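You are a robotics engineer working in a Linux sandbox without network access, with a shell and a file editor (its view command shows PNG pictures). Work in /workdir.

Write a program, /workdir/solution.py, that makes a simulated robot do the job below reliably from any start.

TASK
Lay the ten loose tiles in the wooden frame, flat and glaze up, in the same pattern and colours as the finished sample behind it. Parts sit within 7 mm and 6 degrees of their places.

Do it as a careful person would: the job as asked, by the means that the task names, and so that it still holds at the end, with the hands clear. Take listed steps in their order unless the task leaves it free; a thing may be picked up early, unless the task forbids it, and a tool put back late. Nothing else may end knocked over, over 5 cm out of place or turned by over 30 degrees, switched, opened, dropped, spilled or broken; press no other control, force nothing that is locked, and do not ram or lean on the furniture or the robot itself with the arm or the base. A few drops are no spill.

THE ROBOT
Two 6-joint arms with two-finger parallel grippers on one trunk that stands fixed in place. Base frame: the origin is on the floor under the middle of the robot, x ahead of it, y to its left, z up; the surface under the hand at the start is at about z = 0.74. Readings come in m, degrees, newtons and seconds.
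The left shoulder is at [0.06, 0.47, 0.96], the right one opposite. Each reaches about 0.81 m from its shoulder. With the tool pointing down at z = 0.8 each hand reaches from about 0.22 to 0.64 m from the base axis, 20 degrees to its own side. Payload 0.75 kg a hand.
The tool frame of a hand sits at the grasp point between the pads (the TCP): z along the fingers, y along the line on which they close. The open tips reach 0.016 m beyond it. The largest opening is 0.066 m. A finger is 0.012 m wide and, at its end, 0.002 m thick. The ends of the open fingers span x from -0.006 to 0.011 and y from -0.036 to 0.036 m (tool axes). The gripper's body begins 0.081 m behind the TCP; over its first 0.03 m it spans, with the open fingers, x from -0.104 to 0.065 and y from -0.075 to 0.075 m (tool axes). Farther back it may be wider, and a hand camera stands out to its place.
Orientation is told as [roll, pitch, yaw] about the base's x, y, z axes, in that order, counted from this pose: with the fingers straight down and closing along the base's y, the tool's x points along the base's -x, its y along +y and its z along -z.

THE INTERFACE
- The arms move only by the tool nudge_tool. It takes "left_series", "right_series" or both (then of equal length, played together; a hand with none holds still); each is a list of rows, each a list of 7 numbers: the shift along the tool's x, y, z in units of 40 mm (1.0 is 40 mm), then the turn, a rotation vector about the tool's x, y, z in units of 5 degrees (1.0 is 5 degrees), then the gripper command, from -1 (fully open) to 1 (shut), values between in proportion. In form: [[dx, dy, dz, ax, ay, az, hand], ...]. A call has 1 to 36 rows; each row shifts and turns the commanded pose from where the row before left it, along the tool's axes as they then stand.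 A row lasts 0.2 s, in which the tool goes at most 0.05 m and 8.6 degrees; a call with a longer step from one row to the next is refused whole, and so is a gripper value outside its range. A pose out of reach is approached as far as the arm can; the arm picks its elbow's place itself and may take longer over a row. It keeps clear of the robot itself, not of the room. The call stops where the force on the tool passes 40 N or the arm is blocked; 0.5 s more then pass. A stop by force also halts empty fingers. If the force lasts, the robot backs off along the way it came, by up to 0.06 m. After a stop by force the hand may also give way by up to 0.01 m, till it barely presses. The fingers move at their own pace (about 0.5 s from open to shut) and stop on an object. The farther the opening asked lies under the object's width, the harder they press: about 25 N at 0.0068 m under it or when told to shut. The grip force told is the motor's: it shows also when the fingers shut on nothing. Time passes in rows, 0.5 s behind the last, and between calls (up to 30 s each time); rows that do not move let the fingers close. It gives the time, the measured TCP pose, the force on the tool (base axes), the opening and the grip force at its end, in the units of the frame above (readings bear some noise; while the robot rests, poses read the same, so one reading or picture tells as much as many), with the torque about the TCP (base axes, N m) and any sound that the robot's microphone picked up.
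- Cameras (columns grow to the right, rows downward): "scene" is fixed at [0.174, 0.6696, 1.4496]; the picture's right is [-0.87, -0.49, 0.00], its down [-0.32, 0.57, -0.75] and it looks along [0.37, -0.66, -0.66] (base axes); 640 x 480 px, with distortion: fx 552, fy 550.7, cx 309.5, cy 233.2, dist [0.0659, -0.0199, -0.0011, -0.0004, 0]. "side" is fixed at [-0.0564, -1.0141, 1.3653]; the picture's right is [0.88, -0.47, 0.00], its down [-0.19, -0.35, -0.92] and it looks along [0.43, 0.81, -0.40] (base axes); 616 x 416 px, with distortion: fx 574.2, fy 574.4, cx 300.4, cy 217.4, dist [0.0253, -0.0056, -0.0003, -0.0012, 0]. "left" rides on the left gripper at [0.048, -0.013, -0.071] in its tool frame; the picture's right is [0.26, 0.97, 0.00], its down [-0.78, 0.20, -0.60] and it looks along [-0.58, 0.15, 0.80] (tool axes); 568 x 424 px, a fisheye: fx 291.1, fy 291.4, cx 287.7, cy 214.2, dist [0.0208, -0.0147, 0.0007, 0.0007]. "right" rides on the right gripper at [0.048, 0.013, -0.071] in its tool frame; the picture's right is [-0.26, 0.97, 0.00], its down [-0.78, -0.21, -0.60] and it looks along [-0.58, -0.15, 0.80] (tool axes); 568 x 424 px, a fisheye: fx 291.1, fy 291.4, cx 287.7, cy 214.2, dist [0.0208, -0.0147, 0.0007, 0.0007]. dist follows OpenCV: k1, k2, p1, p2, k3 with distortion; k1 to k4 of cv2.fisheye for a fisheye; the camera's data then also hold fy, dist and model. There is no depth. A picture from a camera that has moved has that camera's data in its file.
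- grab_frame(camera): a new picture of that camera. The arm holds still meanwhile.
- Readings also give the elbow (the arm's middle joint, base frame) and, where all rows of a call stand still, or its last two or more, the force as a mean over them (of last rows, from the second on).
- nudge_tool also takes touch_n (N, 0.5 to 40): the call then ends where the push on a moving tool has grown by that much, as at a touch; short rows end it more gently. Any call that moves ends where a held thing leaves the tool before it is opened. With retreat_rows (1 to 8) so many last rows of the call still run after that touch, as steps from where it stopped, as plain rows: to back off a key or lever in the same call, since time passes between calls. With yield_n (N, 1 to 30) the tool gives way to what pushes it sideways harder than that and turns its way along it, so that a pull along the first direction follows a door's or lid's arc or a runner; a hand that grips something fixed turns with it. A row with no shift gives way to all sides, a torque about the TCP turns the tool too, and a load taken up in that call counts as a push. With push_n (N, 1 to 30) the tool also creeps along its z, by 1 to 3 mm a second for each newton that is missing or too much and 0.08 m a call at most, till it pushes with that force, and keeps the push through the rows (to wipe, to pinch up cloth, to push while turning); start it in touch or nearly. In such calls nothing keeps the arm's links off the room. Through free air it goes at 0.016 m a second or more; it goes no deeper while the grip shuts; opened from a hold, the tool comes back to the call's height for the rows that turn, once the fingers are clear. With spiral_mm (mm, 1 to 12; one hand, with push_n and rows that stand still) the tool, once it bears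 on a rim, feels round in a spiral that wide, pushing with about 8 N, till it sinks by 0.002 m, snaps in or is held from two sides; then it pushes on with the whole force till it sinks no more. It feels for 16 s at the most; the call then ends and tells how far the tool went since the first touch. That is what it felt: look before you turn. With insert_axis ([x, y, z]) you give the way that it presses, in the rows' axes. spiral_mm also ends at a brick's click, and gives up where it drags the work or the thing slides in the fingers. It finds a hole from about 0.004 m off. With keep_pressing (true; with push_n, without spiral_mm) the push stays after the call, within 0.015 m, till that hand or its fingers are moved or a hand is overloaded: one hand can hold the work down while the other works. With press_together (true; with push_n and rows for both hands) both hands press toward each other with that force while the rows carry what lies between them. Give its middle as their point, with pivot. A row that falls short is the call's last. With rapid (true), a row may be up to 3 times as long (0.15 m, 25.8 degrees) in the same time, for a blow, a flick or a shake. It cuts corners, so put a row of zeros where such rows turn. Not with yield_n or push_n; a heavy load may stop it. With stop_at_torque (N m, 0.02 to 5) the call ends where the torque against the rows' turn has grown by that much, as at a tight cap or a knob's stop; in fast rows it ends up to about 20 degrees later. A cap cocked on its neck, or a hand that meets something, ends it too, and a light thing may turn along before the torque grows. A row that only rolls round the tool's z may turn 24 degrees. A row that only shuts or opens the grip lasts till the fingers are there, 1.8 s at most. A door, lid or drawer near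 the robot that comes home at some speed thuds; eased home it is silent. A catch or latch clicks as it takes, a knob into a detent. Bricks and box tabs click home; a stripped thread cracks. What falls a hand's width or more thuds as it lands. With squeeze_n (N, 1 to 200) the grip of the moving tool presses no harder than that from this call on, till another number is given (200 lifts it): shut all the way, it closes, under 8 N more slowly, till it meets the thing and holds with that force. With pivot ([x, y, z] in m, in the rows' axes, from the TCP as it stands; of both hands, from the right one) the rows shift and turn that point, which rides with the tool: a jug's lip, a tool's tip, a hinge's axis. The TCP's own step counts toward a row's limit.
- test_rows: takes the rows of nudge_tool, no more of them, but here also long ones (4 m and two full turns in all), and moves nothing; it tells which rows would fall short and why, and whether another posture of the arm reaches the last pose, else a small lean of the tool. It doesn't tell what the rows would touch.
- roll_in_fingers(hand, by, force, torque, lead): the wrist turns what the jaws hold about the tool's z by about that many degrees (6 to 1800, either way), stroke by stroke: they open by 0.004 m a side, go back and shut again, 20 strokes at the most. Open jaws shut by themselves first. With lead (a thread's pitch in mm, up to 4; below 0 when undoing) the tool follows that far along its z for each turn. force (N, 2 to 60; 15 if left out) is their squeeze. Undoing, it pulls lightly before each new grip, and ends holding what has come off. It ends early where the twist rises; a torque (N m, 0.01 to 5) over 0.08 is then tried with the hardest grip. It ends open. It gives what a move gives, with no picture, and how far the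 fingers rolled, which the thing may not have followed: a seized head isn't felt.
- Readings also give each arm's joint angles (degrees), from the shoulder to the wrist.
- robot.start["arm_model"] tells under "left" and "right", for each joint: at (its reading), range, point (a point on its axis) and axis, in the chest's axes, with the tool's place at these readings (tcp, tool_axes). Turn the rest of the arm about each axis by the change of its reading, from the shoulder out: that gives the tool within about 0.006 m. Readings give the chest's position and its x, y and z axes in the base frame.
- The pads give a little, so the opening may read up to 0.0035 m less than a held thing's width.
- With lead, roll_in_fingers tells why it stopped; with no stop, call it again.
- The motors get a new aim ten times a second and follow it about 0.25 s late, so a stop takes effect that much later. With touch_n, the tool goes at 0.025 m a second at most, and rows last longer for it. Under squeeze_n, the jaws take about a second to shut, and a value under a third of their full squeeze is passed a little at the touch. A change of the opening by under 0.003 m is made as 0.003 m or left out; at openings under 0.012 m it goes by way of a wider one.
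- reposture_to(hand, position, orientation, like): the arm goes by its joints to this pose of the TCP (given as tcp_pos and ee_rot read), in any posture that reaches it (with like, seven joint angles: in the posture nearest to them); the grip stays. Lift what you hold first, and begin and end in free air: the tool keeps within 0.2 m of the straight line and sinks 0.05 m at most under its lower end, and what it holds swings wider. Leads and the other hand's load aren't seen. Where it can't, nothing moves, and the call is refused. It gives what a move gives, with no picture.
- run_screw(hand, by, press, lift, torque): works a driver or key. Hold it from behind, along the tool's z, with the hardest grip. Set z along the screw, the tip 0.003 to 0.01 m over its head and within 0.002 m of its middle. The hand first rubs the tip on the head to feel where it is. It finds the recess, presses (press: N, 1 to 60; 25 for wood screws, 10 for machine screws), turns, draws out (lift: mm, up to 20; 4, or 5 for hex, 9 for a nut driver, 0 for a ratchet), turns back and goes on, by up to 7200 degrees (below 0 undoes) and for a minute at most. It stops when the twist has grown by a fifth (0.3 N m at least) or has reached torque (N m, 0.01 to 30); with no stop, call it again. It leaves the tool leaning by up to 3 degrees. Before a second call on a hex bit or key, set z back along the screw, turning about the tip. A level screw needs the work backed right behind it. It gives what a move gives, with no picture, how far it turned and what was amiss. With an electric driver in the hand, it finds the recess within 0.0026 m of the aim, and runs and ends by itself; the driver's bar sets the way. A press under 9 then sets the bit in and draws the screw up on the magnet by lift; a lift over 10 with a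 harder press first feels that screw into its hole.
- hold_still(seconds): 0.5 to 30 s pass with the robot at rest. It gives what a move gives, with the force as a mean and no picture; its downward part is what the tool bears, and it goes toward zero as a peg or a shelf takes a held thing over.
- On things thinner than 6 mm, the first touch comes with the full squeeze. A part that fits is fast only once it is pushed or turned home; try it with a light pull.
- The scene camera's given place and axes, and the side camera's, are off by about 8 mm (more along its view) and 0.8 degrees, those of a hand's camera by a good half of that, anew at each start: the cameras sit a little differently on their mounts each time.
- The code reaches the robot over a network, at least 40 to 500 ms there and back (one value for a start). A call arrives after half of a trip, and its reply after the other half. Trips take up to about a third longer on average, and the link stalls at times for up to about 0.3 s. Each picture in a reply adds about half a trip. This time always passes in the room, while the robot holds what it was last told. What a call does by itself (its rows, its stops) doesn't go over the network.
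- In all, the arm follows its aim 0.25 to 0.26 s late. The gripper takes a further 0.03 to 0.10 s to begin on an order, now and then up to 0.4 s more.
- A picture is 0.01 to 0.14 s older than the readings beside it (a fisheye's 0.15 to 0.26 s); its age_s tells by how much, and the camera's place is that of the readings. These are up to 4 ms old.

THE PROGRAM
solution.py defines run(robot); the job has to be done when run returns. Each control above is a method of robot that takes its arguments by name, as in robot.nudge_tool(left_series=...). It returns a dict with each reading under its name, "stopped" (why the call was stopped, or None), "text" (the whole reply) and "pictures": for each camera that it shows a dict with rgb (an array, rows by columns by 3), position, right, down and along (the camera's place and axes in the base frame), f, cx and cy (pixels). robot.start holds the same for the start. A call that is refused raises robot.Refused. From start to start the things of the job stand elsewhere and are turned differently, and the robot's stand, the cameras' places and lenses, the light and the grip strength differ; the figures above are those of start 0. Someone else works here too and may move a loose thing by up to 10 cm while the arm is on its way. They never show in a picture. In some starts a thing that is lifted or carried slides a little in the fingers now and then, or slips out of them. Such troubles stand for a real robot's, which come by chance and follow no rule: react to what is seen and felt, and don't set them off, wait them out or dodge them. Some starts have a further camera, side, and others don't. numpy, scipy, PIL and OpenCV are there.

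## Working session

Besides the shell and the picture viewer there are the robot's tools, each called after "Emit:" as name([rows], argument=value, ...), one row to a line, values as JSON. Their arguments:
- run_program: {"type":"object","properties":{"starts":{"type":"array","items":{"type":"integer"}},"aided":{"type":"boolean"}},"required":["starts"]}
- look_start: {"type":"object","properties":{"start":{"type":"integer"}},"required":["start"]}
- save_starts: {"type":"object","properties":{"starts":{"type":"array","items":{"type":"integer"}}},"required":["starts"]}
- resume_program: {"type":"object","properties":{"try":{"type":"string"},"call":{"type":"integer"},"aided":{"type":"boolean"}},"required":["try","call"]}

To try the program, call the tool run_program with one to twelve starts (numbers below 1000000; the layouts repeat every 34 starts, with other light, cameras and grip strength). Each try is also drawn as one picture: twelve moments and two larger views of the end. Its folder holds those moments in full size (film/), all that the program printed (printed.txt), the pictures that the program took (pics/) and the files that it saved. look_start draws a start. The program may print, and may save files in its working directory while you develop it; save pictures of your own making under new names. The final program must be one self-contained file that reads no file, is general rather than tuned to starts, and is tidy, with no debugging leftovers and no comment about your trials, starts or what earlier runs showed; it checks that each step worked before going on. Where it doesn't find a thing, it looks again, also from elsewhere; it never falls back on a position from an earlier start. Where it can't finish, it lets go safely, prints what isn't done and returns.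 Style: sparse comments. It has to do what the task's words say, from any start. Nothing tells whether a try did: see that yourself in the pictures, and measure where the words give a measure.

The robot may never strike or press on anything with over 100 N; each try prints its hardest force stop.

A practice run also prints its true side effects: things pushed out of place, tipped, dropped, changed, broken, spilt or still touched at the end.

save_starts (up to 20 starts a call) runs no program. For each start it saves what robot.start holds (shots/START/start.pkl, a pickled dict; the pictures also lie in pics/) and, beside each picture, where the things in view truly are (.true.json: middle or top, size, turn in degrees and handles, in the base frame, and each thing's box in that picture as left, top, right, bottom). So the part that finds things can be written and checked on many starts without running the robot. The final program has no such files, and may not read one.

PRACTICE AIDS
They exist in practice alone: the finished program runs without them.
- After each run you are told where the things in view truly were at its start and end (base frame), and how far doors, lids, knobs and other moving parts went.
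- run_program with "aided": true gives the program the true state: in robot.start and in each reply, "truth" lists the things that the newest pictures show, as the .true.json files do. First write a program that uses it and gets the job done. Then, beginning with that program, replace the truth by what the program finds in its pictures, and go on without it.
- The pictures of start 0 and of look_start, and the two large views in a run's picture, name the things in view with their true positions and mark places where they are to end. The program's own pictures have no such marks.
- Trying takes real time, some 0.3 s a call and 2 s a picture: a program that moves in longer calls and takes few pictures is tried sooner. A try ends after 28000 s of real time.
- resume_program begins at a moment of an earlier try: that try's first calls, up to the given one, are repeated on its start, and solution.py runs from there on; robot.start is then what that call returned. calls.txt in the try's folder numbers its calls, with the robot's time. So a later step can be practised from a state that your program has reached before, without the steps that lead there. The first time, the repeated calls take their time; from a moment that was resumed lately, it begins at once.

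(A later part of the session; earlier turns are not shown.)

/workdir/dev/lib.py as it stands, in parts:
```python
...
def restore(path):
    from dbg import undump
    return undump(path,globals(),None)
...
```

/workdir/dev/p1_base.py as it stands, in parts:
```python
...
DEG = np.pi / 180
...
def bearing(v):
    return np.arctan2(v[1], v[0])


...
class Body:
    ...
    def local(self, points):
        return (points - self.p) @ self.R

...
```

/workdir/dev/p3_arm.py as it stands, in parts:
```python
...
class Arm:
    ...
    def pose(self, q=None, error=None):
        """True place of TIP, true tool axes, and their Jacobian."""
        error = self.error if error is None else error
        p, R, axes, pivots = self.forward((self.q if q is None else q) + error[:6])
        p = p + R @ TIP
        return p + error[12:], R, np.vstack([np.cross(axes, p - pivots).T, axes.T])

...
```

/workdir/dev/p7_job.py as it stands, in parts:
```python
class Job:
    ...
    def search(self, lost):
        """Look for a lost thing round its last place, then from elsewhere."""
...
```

View /workdir/view/a.png

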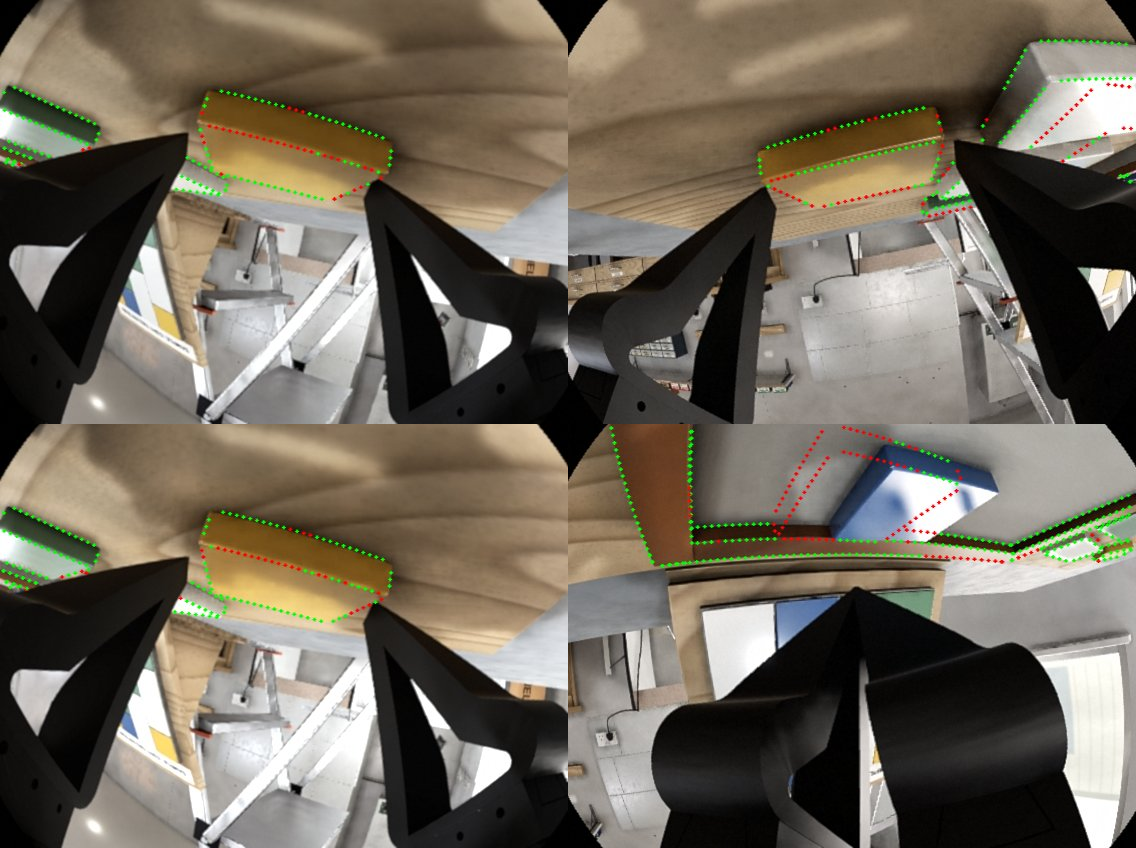

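```bash
cd /workdir/runs/010_start0; sed -n '/^\[341 568s\] PICK/,/^\[567 837s\] PICK/p' log.txt | cut -c1-150 | grep -v "RECOVER\|misfit" | head -95
```

```text
[341 568s] PICK right W2#5(4.3,-233.7,-7.0 y88.1 t0.0 fit0.61/4) true+(0.7,-1.3,0.0 y-0.1 t0) az87 lean35 cost 2.71 pt [0.0, 0.0, 0.0] open 66.0
[344 579s]   look r fit 0.71 tip [5.4, -232.7, 39.8] W2#5(4.5,-236.4,-7.0 y88.2 t0.0 fit0.98/12) true+(0.5,1.4,0.0 y-0.2 t0)
[348 584s]   look r fit 0.73 tip [5.5, -236.3, -7.0] W2#5(4.6,-237.3,-7.0 y88.0 t0.0 fit0.65/53) true+(0.4,2.3,0.0 y-0.0 t0)
[351 587s]   look r fit 0.61 tip [7.2, -236.4, 38.4] W2#5(7.1,-242.2,39.2 y88.0 t3.5 fit0.61/49) true+(-0.1,7.2,-1.2 y0.0 t3)
[351 587s] SET the white tile at row 1, column 2 slot [52.0, 26.0, 5.0] hold [4.31, -0.16, -3.98] gap 49.1
[353 591s]   look r fit 0.74 tip [-51.4, -1.4, 37.2] W2#5(-51.2,-7.0,38.0 y90.7 t0.8 fit0.67/44) true+(1.2,5.0,-0.0 y-0.7 t2)
[353 591s]   landing [-30.0, -30.0, 5.0] lift 2.0 cost 2.7
[357 595s]   look r fit 0.73 tip [-29.6, -24.2, 17.0] W2#5(-29.5,-29.9,17.9 y89.9 t0.8 fit0.74/29) true+(0.5,4.9,-0.9 y-0.9 t2)
[357 595s]   landing [-30.0, -30.0, 5.0] lift 2.0 cost 2.7
[360 597s]   look r fit 0.76 tip [-29.1, -23.5, 6.4] W2#5(-28.9,-24.4,6.6 y89.8 t1.8 fit0.89/44) true+(-0.1,0.4,0.4 y-0.8 t2)
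[360 597s] UPSET the tile is not over its place
[362 599s]   look r fit 0.74 tip [-27.7, -22.2, 40.4] W2#5(-27.7,-28.0,41.1 y89.8 t0.6 fit0.62/39) true+(0.7,5.0,-0.1 y-0.8 t1)
[362 599s] SET the white tile at row 1, column 2 slot [52.0, 26.0, 5.0] hold [4.4, -0.13, -3.89] gap 49.1
[364 601s]   look r fit 0.76 tip [-32.9, -25.5, 38.5] W2#5(-32.8,-31.2,39.5 y89.8 t0.6 fit0.60/44) true+(-0.2,5.2,-0.5 y0.2 t2)
[364 601s]   landing [-30.0, -30.0, 5.0] lift 2.0 cost 2.7
[368 605s]   look r fit 0.73 tip [-29.0, -23.7, 17.8] W2#5(-28.9,-29.4,18.7 y89.7 t0.7 fit0.74/30) true+(-0.1,5.4,-0.7 y-0.7 t2)
[368 605s]   landing [-30.0, -30.0, 5.0] lift 2.0 cost 2.7
[371 607s]   look r fit 0.76 tip [-28.7, -23.4, 6.8] W2#5(-28.4,-24.3,7.1 y89.8 t1.8 fit0.87/44) true+(-0.6,1.3,-0.1 y0.2 t2)
[371 607s] UPSET the tile is not over its place
[373 609s]   look r fit 0.75 tip [-26.6, -21.9, 39.5] W2#5(-26.5,-27.7,40.4 y90.2 t0.6 fit0.64/39) true+(-0.5,5.7,-0.4 y-0.2 t2)
[373 609s] SET the white tile at row 1, column 2 slot [52.0, 26.0, 5.0] hold [4.4, -0.15, -3.91] gap 49.1
[375 611s]   look r fit 0.75 tip [-31.1, -25.4, 39.1] W2#5(-31.0,-31.1,40.0 y89.7 t0.4 fit0.58/44) true+(-0.0,5.1,-1.0 y-0.7 t2)
[375 611s]   landing [-30.0, -30.0, 5.0] lift 2.0 cost 2.7
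[379 614s]   look r fit 0.77 tip [-31.1, -25.5, 14.9] W2#5(-30.8,-26.4,15.2 y90.0 t1.8 fit0.78/44) true+(-0.2,0.4,-0.2 y0.0 t2)
[379 614s]   landing [-30.0, -30.0, 5.0] lift 2.0 cost 2.7
[382 617s]   look r fit 0.74 tip [-29.5, -29.5, 19.3] W2#5(-29.3,-30.5,19.6 y89.4 t1.9 fit0.74/44) true+(-0.7,1.5,0.4 y-0.4 t2)
[382 617s]   landing [-30.0, -30.0, 5.0] lift 2.0 cost 2.7
[385 620s]   look r fit 0.77 tip [-28.4, -28.0, 6.9] W2#5(-28.1,-28.9,7.1 y89.7 t2.0 fit0.88/44) true+(-0.9,0.9,-0.1 y-0.7 t2)
[385 620s]   landing [-30.0, -30.0, 5.0] lift 2.0 cost 2.7
[388 622s]   look r fit 0.77 tip [-28.4, -28.6, 6.8] W2#5(-28.2,-29.5,7.0 y89.7 t2.0 fit0.88/44) true+(-0.8,1.5,-0.0 y-0.7 t2)
[388 622s]   landing [-30.0, -30.0, 5.0] lift 2.0 cost 2.7
[391 624s]   look r fit 0.77 tip [-29.1, -28.9, 7.2] W2#5(-28.9,-29.8,7.5 y89.6 t2.2 fit0.85/44) true+(-0.1,1.8,0.5 y-0.6 t2)
[394 627s]   look r fit 0.79 tip [-26.8, -26.2, 42.3] W2#5(-29.3,-29.6,5.0 y89.4 t0.0 fit1.00/13) true+(0.3,0.6,0.0 y-0.4 t0)
[394 627s] PUSH left Y1#6(76.7,76.0,5.0 y89.4 t0.0 fit0.57/3) true+(-0.7,-0.0,0.0 y0.6 t0) az-35 lean47 cost 1.17 dir89 len4.0 at [-25.0, -0.0, 0.3]
[397 640s]   look l fit 0.66 tip [79.9, 40.3, 33.7] Y1#6(76.1,76.0,5.0 y89.9 t0.0 fit0.56/26) true+(-0.1,-0.0,0.0 y0.1 t0)
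[402 645s]   look l fit 0.52 tip [80.0, 34.9, 5.4] Y1#6(75.6,75.4,5.0 y89.6 t0.0 fit0.58/20) true+(0.4,0.6,0.0 y0.4 t0)
[406 650s]   look l fit 0.71 tip [78.5, 41.1, 38.7] Y1#6(76.0,78.3,5.0 y89.7 t0.0 fit0.64/26) true+(0.0,-0.3,0.0 y0.3 t0)
[406 650s] PICK left W2#5(-29.5,-29.6,5.0 y89.2 t0.0 fit0.00/0) true+(0.5,0.6,0.0 y-0.2 t0) az-90 lean41 cost 0.57 pt [23.8, -0.0, 0.0] open 66.0
[408 654s]   look l fit 0.78 tip [-30.4, -5.4, 36.5] W2#5(-29.6,-28.2,5.0 y89.0 t0.0 fit0.92/33) true+(0.6,-0.8,0.0 y0.0 t0)
[413 658s]   look l fit 0.75 tip [-28.6, -3.8, 4.7] W2#5(-29.1,-27.1,5.0 y88.7 t0.0 fit0.81/30) true+(0.1,-1.9,0.0 y0.3 t0)
[416 662s]   look l fit 0.70 tip [-29.1, -3.7, 35.7] W2#5(-29.1,-18.7,36.7 y87.3 t3.1 fit0.37/26) true+(-0.9,-9.3,-0.7 y1.7 t1)
[416 662s] SET the white tile at row 1, column 2 slot [52.0, 26.0, 5.0] hold [-11.87, 0.19, 9.12] gap 49.1
[418 667s]   look l fit 0.62 tip [29.5, 27.3, 33.7] W2#5(44.1,27.8,33.7 y-177.7 t1.9 fit0.39/29) true+(8.9,0.2,-0.7 y-0.3 t3)
[418 667s]   landing [50.6, 25.0, 5.0] lift 2.0 cost 0.36
[422 671s]   look l fit 0.64 tip [36.0, 25.0, 16.8] W2#5(49.7,25.3,17.5 y-179.9 t0.5 fit0.55/24) true+(10.3,-0.3,-1.5 y-0.1 t3)
[422 671s]   landing [50.6, 25.0, 5.0] lift 2.0 cost 0.37
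[425 673s]   look l fit 0.70 tip [38.4, 24.3, 10.2] W2#5(62.3,24.3,11.1 y179.8 t1.4 fit0.81/22) true+(-0.3,0.7,-0.1 y0.2 t1)
[425 673s] UPSET the tile is not over its place
[427 675s]   look l fit 0.64 tip [37.6, 25.2, 38.0] W2#5(53.2,25.4,39.3 y-179.8 t3.7 fit0.42/30) true+(8.8,0.6,-0.3 y-0.2 t2)
[427 675s] SET the white tile at row 1, column 2 slot [52.0, 26.0, 5.0] hold [-13.08, 0.04, 8.69] gap 49.1
[429 677s]   look l fit 0.67 tip [33.2, 26.5, 36.3] W2#5(49.1,26.6,36.5 y-179.8 t0.8 fit0.44/30) true+(7.9,0.4,-0.5 y-0.2 t3)
[429 677s]   landing [50.6, 25.0, 5.0] lift 2.0 cost 0.43
[433 681s]   look l fit 0.67 tip [33.6, 25.1, 16.8] W2#5(48.5,24.5,17.4 y178.6 t1.1 fit0.59/23) true+(9.5,0.5,0.6 y1.4 t2)
[433 681s]   landing [44.6, 25.0, 5.0] lift 2.0 cost 1.76
[437 684s]   look l fit 0.67 tip [29.9, 24.5, 15.9] W2#5(44.7,24.2,17.0 y-180.0 t0.0 fit0.61/23) true+(9.3,1.8,-1.0 y1.0 t2)
[437 684s]   landing [44.6, 25.0, 5.0] lift 2.0 cost 1.77
[440 687s]   look l fit 0.69 tip [30.3, 24.0, 11.2] W2#5(54.3,24.7,11.9 y-178.5 t1.1 fit0.79/25) true+(0.7,0.3,0.1 y-0.5 t1)
[440 687s] UPSET the tile is not over its place
[442 689s]   look l fit 0.66 tip [30.5, 24.8, 37.9] W2#5(47.5,25.2,39.6 y-178.8 t4.5 fit0.51/33) true+(7.5,0.8,0.4 y-0.2 t2)
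[442 689s] SET the white tile at row 1, column 2 slot [52.0, 26.0, 5.0] hold [-14.76, -0.07, 8.59] gap 49.1
[444 691s]   look l fit 0.67 tip [22.9, 26.2, 36.6] W2#5(39.7,26.1,37.1 y179.6 t0.3 fit0.51/32) true+(7.3,0.9,-1.1 y0.4 t2)
[444 691s]   landing [38.6, 25.0, 5.0] lift 2.0 cost 2.05
[448 694s]   look l fit 0.69 tip [23.3, 23.4, 21.1] W2#5(40.2,23.5,21.6 y-179.7 t0.2 fit0.62/33) true+(7.8,0.5,-0.6 y-0.3 t2)
[448 694s]   landing [40.6, 25.0, 5.0] lift 2.0 cost 1.96
[451 697s]   look l fit 0.70 tip [23.2, 25.1, 15.7] W2#5(39.7,24.8,16.6 y179.7 t0.4 fit0.63/23) true+(8.3,1.2,-1.6 y1.3 t2)
[451 697s]   landing [34.6, 25.0, 5.0] lift 2.0 cost 2.25
[454 699s]   look l fit 0.68 tip [18.0, 26.6, 16.6] W2#5(34.9,26.6,17.0 y-179.9 t0.8 fit0.56/23) true+(7.1,0.4,-1.0 y-0.1 t3)
[454 699s] UPSET the tile is not over its place
[456 701s]   look l fit 0.68 tip [16.9, 26.3, 37.9] W2#5(33.7,26.2,38.4 y179.8 t0.1 fit0.54/32) true+(7.3,0.8,-0.4 y0.2 t2)
[456 701s] SET the white tile at row 1, column 2 slot [52.0, 26.0, 5.0] hold [-14.65, -0.15, 8.33] gap 49.1
[458 703s]   look l fit 0.67 tip [20.0, 26.6, 37.7] W2#5(36.8,26.6,38.1 y-179.8 t0.6 fit0.50/32) true+(7.2,0.4,-1.1 y0.8 t2)
[458 703s]   landing [40.6, 25.4, 5.0] lift 2.0 cost 1.96
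[462 706s]   look l fit 0.69 tip [23.6, 25.9, 19.4] W2#5(39.9,25.6,20.2 y179.5 t0.5 fit0.67/27) true+(8.1,1.4,-1.2 y0.5 t2)
[462 706s]   landing [36.6, 25.4, 5.0] lift 2.0 cost 2.16
[465 709s]   look l fit 0.69 tip [20.4, 26.2, 16.7] W2#5(36.7,25.6,17.3 y179.1 t0.7 fit0.64/22) true+(8.3,1.4,-1.3 y0.9 t3)
[465 709s]   landing [38.6, 25.4, 5.0] lift 2.0 cost 2.07
[468 711s]   look l fit 0.67 tip [22.5, 26.6, 17.4] W2#5(39.3,26.6,17.9 y-179.9 t0.3 fit0.57/25) true+(7.7,0.4,-0.9 y-0.1 t2)
[468 711s]   landing [38.6, 25.4, 5.0] lift 2.0 cost 2.05
[471 714s]   look l fit 0.71 tip [22.5, 26.5, 7.7] W2#5(38.8,25.9,8.4 y179.1 t0.5 fit0.64/18) true+(8.2,1.1,-1.4 y0.9 t2)
[471 714s]   landing [36.6, 25.4, 5.0] lift 2.0 cost 2.15
[474 716s]   look l fit 0.70 tip [21.2, 26.2, 7.6] W2#5(38.2,26.4,8.3 y-179.7 t1.0 fit0.68/18) true+(6.8,0.6,-0.3 y-0.3 t2)
[474 716s]   landing [40.6, 25.4, 5.0] lift 2.0 cost 1.96
[477 719s]   look l fit 0.74 tip [22.4, 25.8, 6.4] W2#5(46.7,25.9,6.3 y-179.7 t1.2 fit0.86/24) true+(-0.7,0.1,-0.3 y-0.3 t2)
[480 722s]   look l fit 0.73 tip [24.1, 27.4, 39.9] W2#5(46.7,25.8,5.0 y-179.6 t0.0 fit0.93/31) true+(-0.7,0.2,0.0 y-0.4 t0)
[480 722s] SEARCH W2#10(16.2,199.4,-3.6 y93.9 t2.0 PROP fit0.37/6)LOST true+(1.8,17.6,-3.4 y1.1 t0)
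[482 725s]   look l fit 0.76 tip [-12.9, 203.1, 136.5]
[484 730s]   look l fit 0.74 tip [15.9, 250.0, 115.4]
[484 730s]   -> W2#10(46.0,39.1,13.2 y0.1 t0.7 PROP fit0.37/6) true+(-0.0,-13.1,-8.2 y-0.1 t0)
[484 730s] PUSH right W2#5(46.6,26.5,5.0 y-179.9 t0.0 fit0.86/8) true+(-0.6,-0.5,0.0 y-0.1 t0) az42 lean47 cost 0.75 dir90 len3.4 at [7.71, 25.0, 0.3]
[487 743s]   look r fit 0.57 tip [40.5, -5.6, 40.1] W2#5(46.4,26.0,5.0 y-179.6 t0.0 fit0.84/7) true+(-0.4,-0.0,0.0 y-0.4 t0)
[493 750s]   look r fit 0.69 tip [42.2, -6.0, 6.5] W2#5(46.1,26.4,5.0 y179.6 t0.0 fit0.52/9) true+(-0.1,-0.4,0.0 y0.4 t0)
[497 754s]   look r fit 0.67 tip [48.0, 0.1, 42.3] W2#5(47.1,28.1,5.0 y-179.7 t0.0 fit0.84/14) true+(0.9,0.9,0.0 y-0.3 t0)
[497 754s] PICK right G2#3(90.1,-236.7,-7.0 y92.3 t0.0 fit0.00/0) true+(-0.1,1.7,0.0 y-0.3 t0) az92 lean35 cost 0.75 pt [-34.0, 0.0, 0.0] open 66.0
[499 759s]   look r fit 0.71 tip [93.6, -271.7, 39.6] G2#3(89.6,-235.9,-7.0 y91.9 t0.0 fit0.60/36) true+(0.4,0.9,0.0 y0.1 t0)
[505 765s]   look r fit 0.71 tip [92.2, -269.4, -6.2] G2#3(89.7,-235.9,-7.0 y91.8 t0.0 fit0.62/29) true+(0.3,0.9,0.0 y0.2 t0)
```

```bash
cd /workdir/runs; cat > /workdir/dev/mont.py <<'EOF'
import cv2,numpy as np,sys
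d=sys.argv[1]; ims=[cv2.imread('/workdir/runs/%s/v%03d.jpg'%(d,int(n))) for n in sys.argv[2:]]
ims=[cv2.resize(i,(568,424)) if i is not None else np.zeros((424,568,3),np.uint8) for i in ims]
for i,n in zip(ims,sys.argv[2:]): cv2.putText(i,n,(5,415),0,0.7,(0,255,255),2)
if len(ims)%2: ims.append(ims[0]*0)
cv2.imwrite('/workdir/view/a.png',np.vstack([np.hstack(ims[k:k+2]) for k in range(0,len(ims),2)]))
EOF
python3 /workdir/dev/mont.py 010_start0 353 360 422 425
```

```text
(no output)
```

View /workdir/view/a.png

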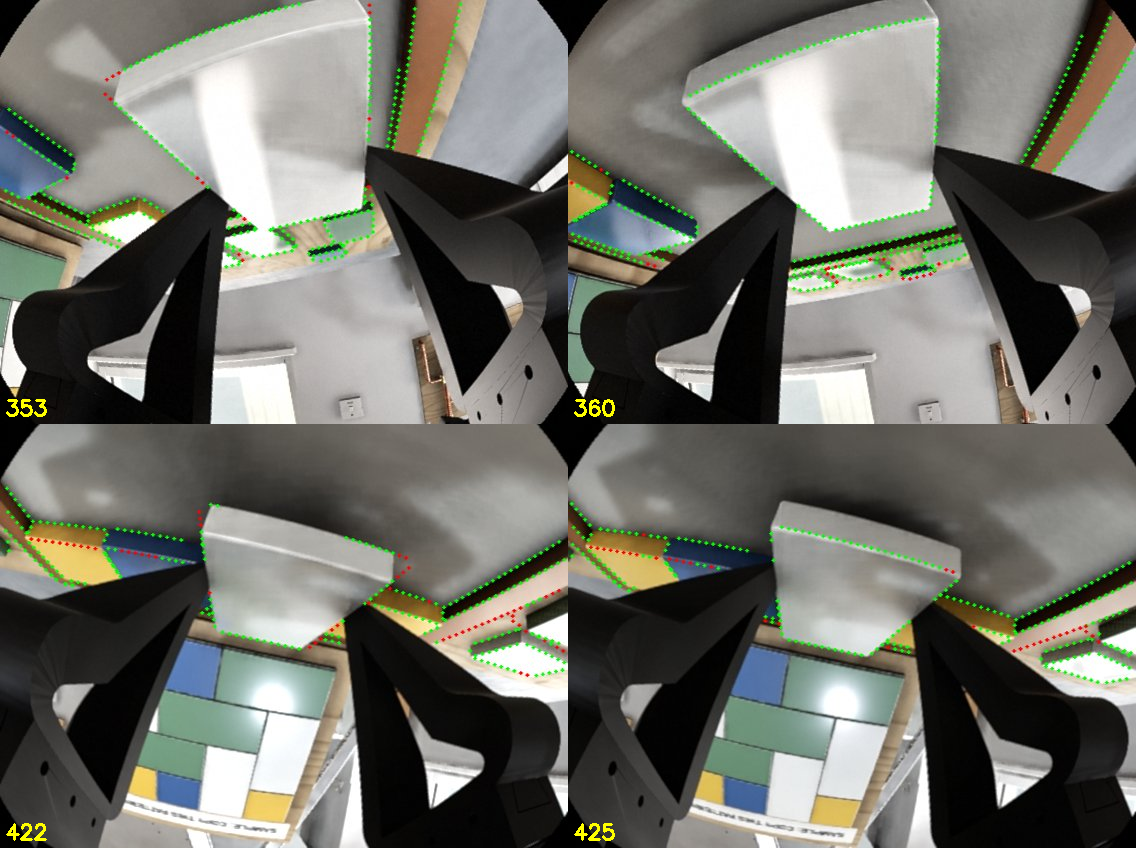

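```bash
cd /workdir/runs; ls 010_start0/pics | head -8; ls 010_start0/pics | wc -l; du -sh 010_start0; df -h /workdir | tail -1; cat 010_start0/pics/$(ls 010_start0/pics | grep json | sed -n 20p) | head -c 600
```

```text
000_left.json
000_left.png
000_right.json
000_right.png
000_scene.json
000_scene.png
000_side.json
000_side.png
472
84M	010_start0
/dev/vda        252G  1.9G   80G   3% /
{"position": [0.5105, -0.0092, 0.8267], "right": [0.2929, 0.9054, 0.3073], "down": [0.0497, -0.3354, 0.9408], "along": [0.9548, -0.2603, -0.1432], "f": 291.1, "cx": 287.7, "cy": 214.2, "fy": 291.4, "dist": [0.0208, -0.0147, 0.0007, 0.0007], "model": "fisheye", "age_s": 0.24}
```

```bash
cd /workdir/runs/010_start0; sed -n '/^\[601 886s\] PICK/,/^\[621 913s\] PICK/p' log.txt | cut -c1-150; sed -n '/^\[721/,/^\[738/p' log.txt | cut -c1-150 | head -12; cd ../012_start0;  sed -n '/PUSH/,$p' log.txt | cut -c1-150 | head -14
```

```text
[601 886s] PICK right W2#4(-82.6,-235.4,-7.0 y93.8 t0.0 fit0.00/0) true+(1.6,0.4,0.0 y0.2 t0) az-85 lean35 cost 0.16 pt [0.0, 0.0, 0.0] open 66.0
[603 892s]   look r fit 0.98 tip [-82.9, -235.8, 42.8] W2#4(-82.8,-234.2,-7.0 y93.5 t0.0 fit0.98/12) true+(1.8,-0.8,0.0 y0.5 t0)
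[608 897s]   look r fit 0.73 tip [-81.2, -231.7, -4.9] W2#4(-82.2,-234.2,-7.0 y93.4 t0.0 fit0.67/49) true+(1.2,-0.8,0.0 y0.6 t0)
[611 899s]   look r fit 0.74 tip [-81.7, -232.3, -5.3] W2#4(-82.0,-234.1,-7.0 y93.5 t0.0 fit0.67/51) true+(1.0,-0.9,0.0 y0.5 t0)
[614 902s]   look r fit 0.74 tip [-82.1, -232.7, -5.8] W2#4(-82.1,-234.2,-7.0 y93.5 t0.0 fit0.67/51) true+(1.1,-0.8,0.0 y0.5 t0)
[616 906s] STOP stopped in row 5 (right hand): the held thing left the tool; the commanded pose is now the measured one
[616 906s] UPSET stopped in row 5 (right hand): the held thing left the tool; the commanded pose is now the measured one
[616 906s] RECOVER
[619 908s]   look r NOFIT tip [-81.2, -232.3, 39.0]
[619 908s] SEARCH W2#4(-80.3,-231.8,0.0 y93.5 t0.0 fit0.67/51)LOST true+(2.3,-1.2,-7.0 y1.5 t0)
[621 913s]   look r fit 0.73 tip [-116.4, -238.7, 131.0]
[621 913s]   -> W2#4(-79.6,-234.6,-7.0 y94.7 t0.0 fit0.67/51) true+(1.6,1.6,0.0 y0.3 t0)
[621 913s] PICK right W2#4(-79.6,-234.6,-7.0 y94.7 t0.0 fit0.67/51) true+(1.6,1.6,0.0 y0.3 t0) az-84 lean29 cost 0.16 pt [0.0, 0.0, 0.0] open 66.0
[721 1040s]   look l fit 0.66 tip [-81.0, -24.9, 36.2] B1#0(-79.7,-25.1,33.2 y-0.7 t1.3 fit0.54/15) true+(-0.3,0.1,0.8 y0.7 t2)
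[721 1040s]   landing [-76.6, -26.2, 5.0] lift 4.5 cost 0.0
[725 1043s]   look l fit 0.67 tip [-78.8, -24.0, 21.5] B1#0(-78.3,-24.3,18.3 y-0.1 t0.6 fit0.61/15) true+(0.3,0.3,0.7 y0.1 t0)
[725 1043s]   landing [-76.6, -26.2, 5.0] lift 4.5 cost 0.06
[727 1045s]   look l fit 0.67 tip [-77.0, -25.3, 21.4] B1#0(-76.6,-25.6,18.1 y0.4 t1.0 fit0.63/15) true+(0.6,-0.4,0.9 y0.6 t1)
[727 1045s]   landing [-76.6, -26.2, 5.0] lift 4.5 cost 0.06
[730 1047s]   look l fit 0.67 tip [-76.8, -26.1, 11.8] B1#0(-77.1,-26.4,9.1 y-0.9 t0.9 fit0.64/14) true+(1.1,0.4,-0.1 y0.9 t0)
[733 1050s]   look l fit 0.70 tip [-76.7, -26.9, 40.8] B1#0(-77.0,-26.3,5.0 y0.1 t0.0 fit0.67/24) true+(1.0,0.3,0.0 y-0.1 t0)
[733 1050s]   misfit [1.04, 0.07]
[735 1054s]   look l fit 0.85 tip [-38.9, 51.0, 105.3]
[738 1065s]   look r fit 0.73 tip [-45.3, -57.2, 97.0]
[54 104s] PUSH right B1#1(47.2,-25.4,5.0 y-0.3 t0.0 fit0.60/19) true+(-1.2,0.4,0.0 y0.3 t0) az41 lean47 cost 0.31 dir0 len28.0 at [-25.0, -0.0, 0.3]
[56 109s]   look r fit 0.70 tip [11.3, -24.5, 32.6] B1#1(46.8,-25.2,5.0 y-0.3 t0.0 fit0.37/25) true+(-0.8,0.2,0.0 y0.3 t0)
[62 115s]   look r fit 0.71 tip [14.0, -23.9, 5.0] B1#1(47.3,-25.5,5.0 y-0.9 t0.0 fit0.55/13) true+(-1.3,0.5,0.0 y0.9 t0)
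[66 121s]   look r fit 0.53 tip [44.1, -18.4, 35.1] B1#1(47.3,-25.6,5.0 y-3.4 t0.0 fit0.34/32) true+(26.7,-3.4,0.0 y-8.6 t0)
[66 121s] PUSH right B1#1(47.3,-25.6,5.0 y-3.4 t0.0 fit0.34/32) true+(26.7,-3.4,0.0 y-8.6 t0) az41 lean47 cost 0.16 dir-3 len28.0 at [-25.0, -3.0, 0.3
[68 123s] UPSET something has moved
[68 123s]   look r fit 0.61 tip [13.6, -25.3, 37.9] B1#1(47.8,-24.5,5.0 y-3.8 t0.0 fit0.47/25)LOST true+(26.2,-4.5,0.0 y-8.2 t0)
[68 123s] RECOVER
[70 125s]   look r fit 0.71 tip [13.0, -25.7, 37.7]
[70 125s] SEARCH B1#1(47.7,-24.5,5.0 y-3.8 t0.0 fit0.47/25)LOST true+(26.3,-4.5,0.0 y-8.2 t0)
[72 128s]   look r fit 0.75 tip [-62.9, -98.1, 136.5]
[74 134s]   look r fit 0.75 tip [-1.5, -108.1, 116.2]
[74 134s]   -> B1#1(74.1,-29.2,5.0 y77.3 t0.0 fit0.47/25) true+(-0.1,0.2,0.0 y0.7 t0)
[74 134s] PUSH right B1#1(74.1,-29.2,5.0 y77.3 t0.0 fit0.47/25) true+(-0.1,0.2,0.0 y0.7 t0) az36 lean47 cost 0.42 dir57 len5.0 at [-25.0, -15.0, 0.3]
```

```bash
python3 /workdir/dev/mont.py 012_start0 56 62 66 68
```

```text
(no output)
```

View /workdir/view/a.png

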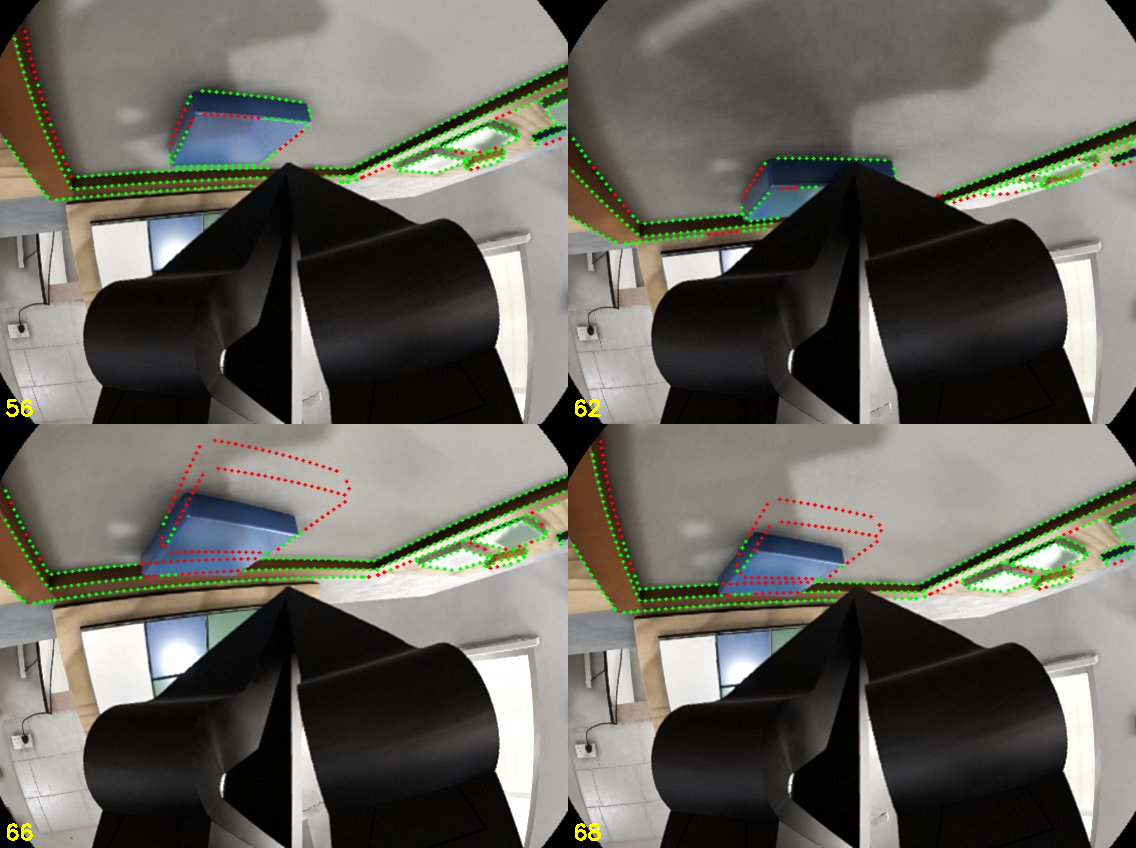

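```bash
cd /workdir/dev; cat > t_rep.py <<'EOF'
from lib import *
import re
d,snap,a,b=sys.argv[1],int(sys.argv[2]),int(sys.argv[3]),int(sys.argv[4])
job,slot=restore('/workdir/runs/%s/s%03d.pkl'%(d,snap))
for l in open('/workdir/runs/%s/replies.txt'%d):
    n=int(l.split()[0][1:])
    if a<=n<=b and 'nudge' in l:
        h='left' if 'left_series' in l else 'right'; arm=job.arms[h=='right']
        g=lambda k:np.array(eval(re.search(h+'_'+k+r': (\[[^\]]*\])',l).group(1)))
        q=np.delete(g('joint angles'),2); p,R,_=arm.pose(q*DEG)
        print(n,re.search(r'series.: (\d+)',l).group(1),q,job.world.frame.local(p)*1e3,'az %.1f lean %.1f'%(bearing(R[:,2])/DEG,np.arccos(-R[2,2])/DEG),g('ft_force'))
EOF
python3 t_rep.py 012_start0 54 55 66;  python3 t_rep.py 012_start0 74 75 86
```

```text
55 21 [40.7 49.4 72.3  4.3 12.   6.5] [ 11.81 -25.95  31.57] az 41.8 lean 45.9 [ 5.   3.9 -4.3]
57 3 [40.8 50.7 71.8  4.8 10.3  6. ] [ 13.36 -22.46  24.24] az 42.1 lean 46.8 [-6.3 -5.2  3.1]
58 3 [40.8 51.9 71.2  2.4  9.9  8.4] [ 14.92 -23.21  15.38] az 41.5 lean 46.6 [-6.7 -5.3  2.3]
59 2 [40.8 51.9 71.4  3.8 10.1  7.2] [ 13.03 -23.61  13.44] az 41.8 lean 46.2 [ 6.4  5.9 -2.7]
60 3 [40.8 53.1 70.7 -0.1  9.8 11.1] [ 15.38 -24.96   5.07] az 40.8 lean 46.1 [-5.9 -5.1  2.5]
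61 2 [40.8 53.1 70.6  1.4 10.1  9.3] [ 14.57 -24.51   4.93] az 41.2 lean 45.8 [-1.4 -1.6  2.6]
63 10 [39.3 57.6 62.6  1.7 10.2  9.5] [ 47.32 -19.57   7.34] az 39.8 lean 49.2 [-6.9 -5.2  2.9]
64 3 [39.3 57.7 62.6  2.9 10.2  8. ] [ 46.55 -19.21   6.08] az 40.1 lean 49.1 [-0.6  0.   1.4]
65 6 [39.5 53.7 65.5  2.3 10.   8.4] [ 43.77 -18.9   34.43] az 40.2 lean 50.4 [ 9.   6.4 -3.5]
75 11 [34.5 54.  61.4  6.7 17.6  3.7] [ 79.38 -62.27  41.36] az 36.7 lean 47.0 [-3.1 -2.9  2.7]
77 4 [34.5 56.8 60.9  5.6 15.7  5.1] [ 79.57 -63.69  15.76] az 36.2 lean 46.6 [-7.3 -4.8  2.7]
78 2 [34.5 57.2 60.2  5.3 15.7  5.2] [ 81.64 -62.6   15.94] az 36.1 lean 46.9 [-7.1 -5.8  2.1]
79 3 [34.5 58.5 59.4  5.9 15.7  4.3] [ 81.19 -62.24   5.82] az 36.4 lean 46.4 [-7.8 -5.5  2.3]
81 4 [34.7 60.4 56.   5.7 16.   4.7] [ 88.   -54.43   6.36] az 36.5 lean 47.6 [-7.5 -6.6  2.8]
82 6 [34.7 56.2 58.9  6.3 16.2  4. ] [ 86.19 -54.99  36.51] az 36.7 lean 48.7 [ 9.9  6.1 -3.3]
84 27 [  2.6 -31.6 132.5   5.6  79.    9.3] [-306.38 -459.41  213.92] az 87.7 lean 0.5 [3.4 0.3 0.2]
85 27 [40.  58.2 54.2 -1.4 21.5 -1.2] [64.68 11.42 36.22] az -39.5 lean 46.3 [-6.   6.3  2.2]
```

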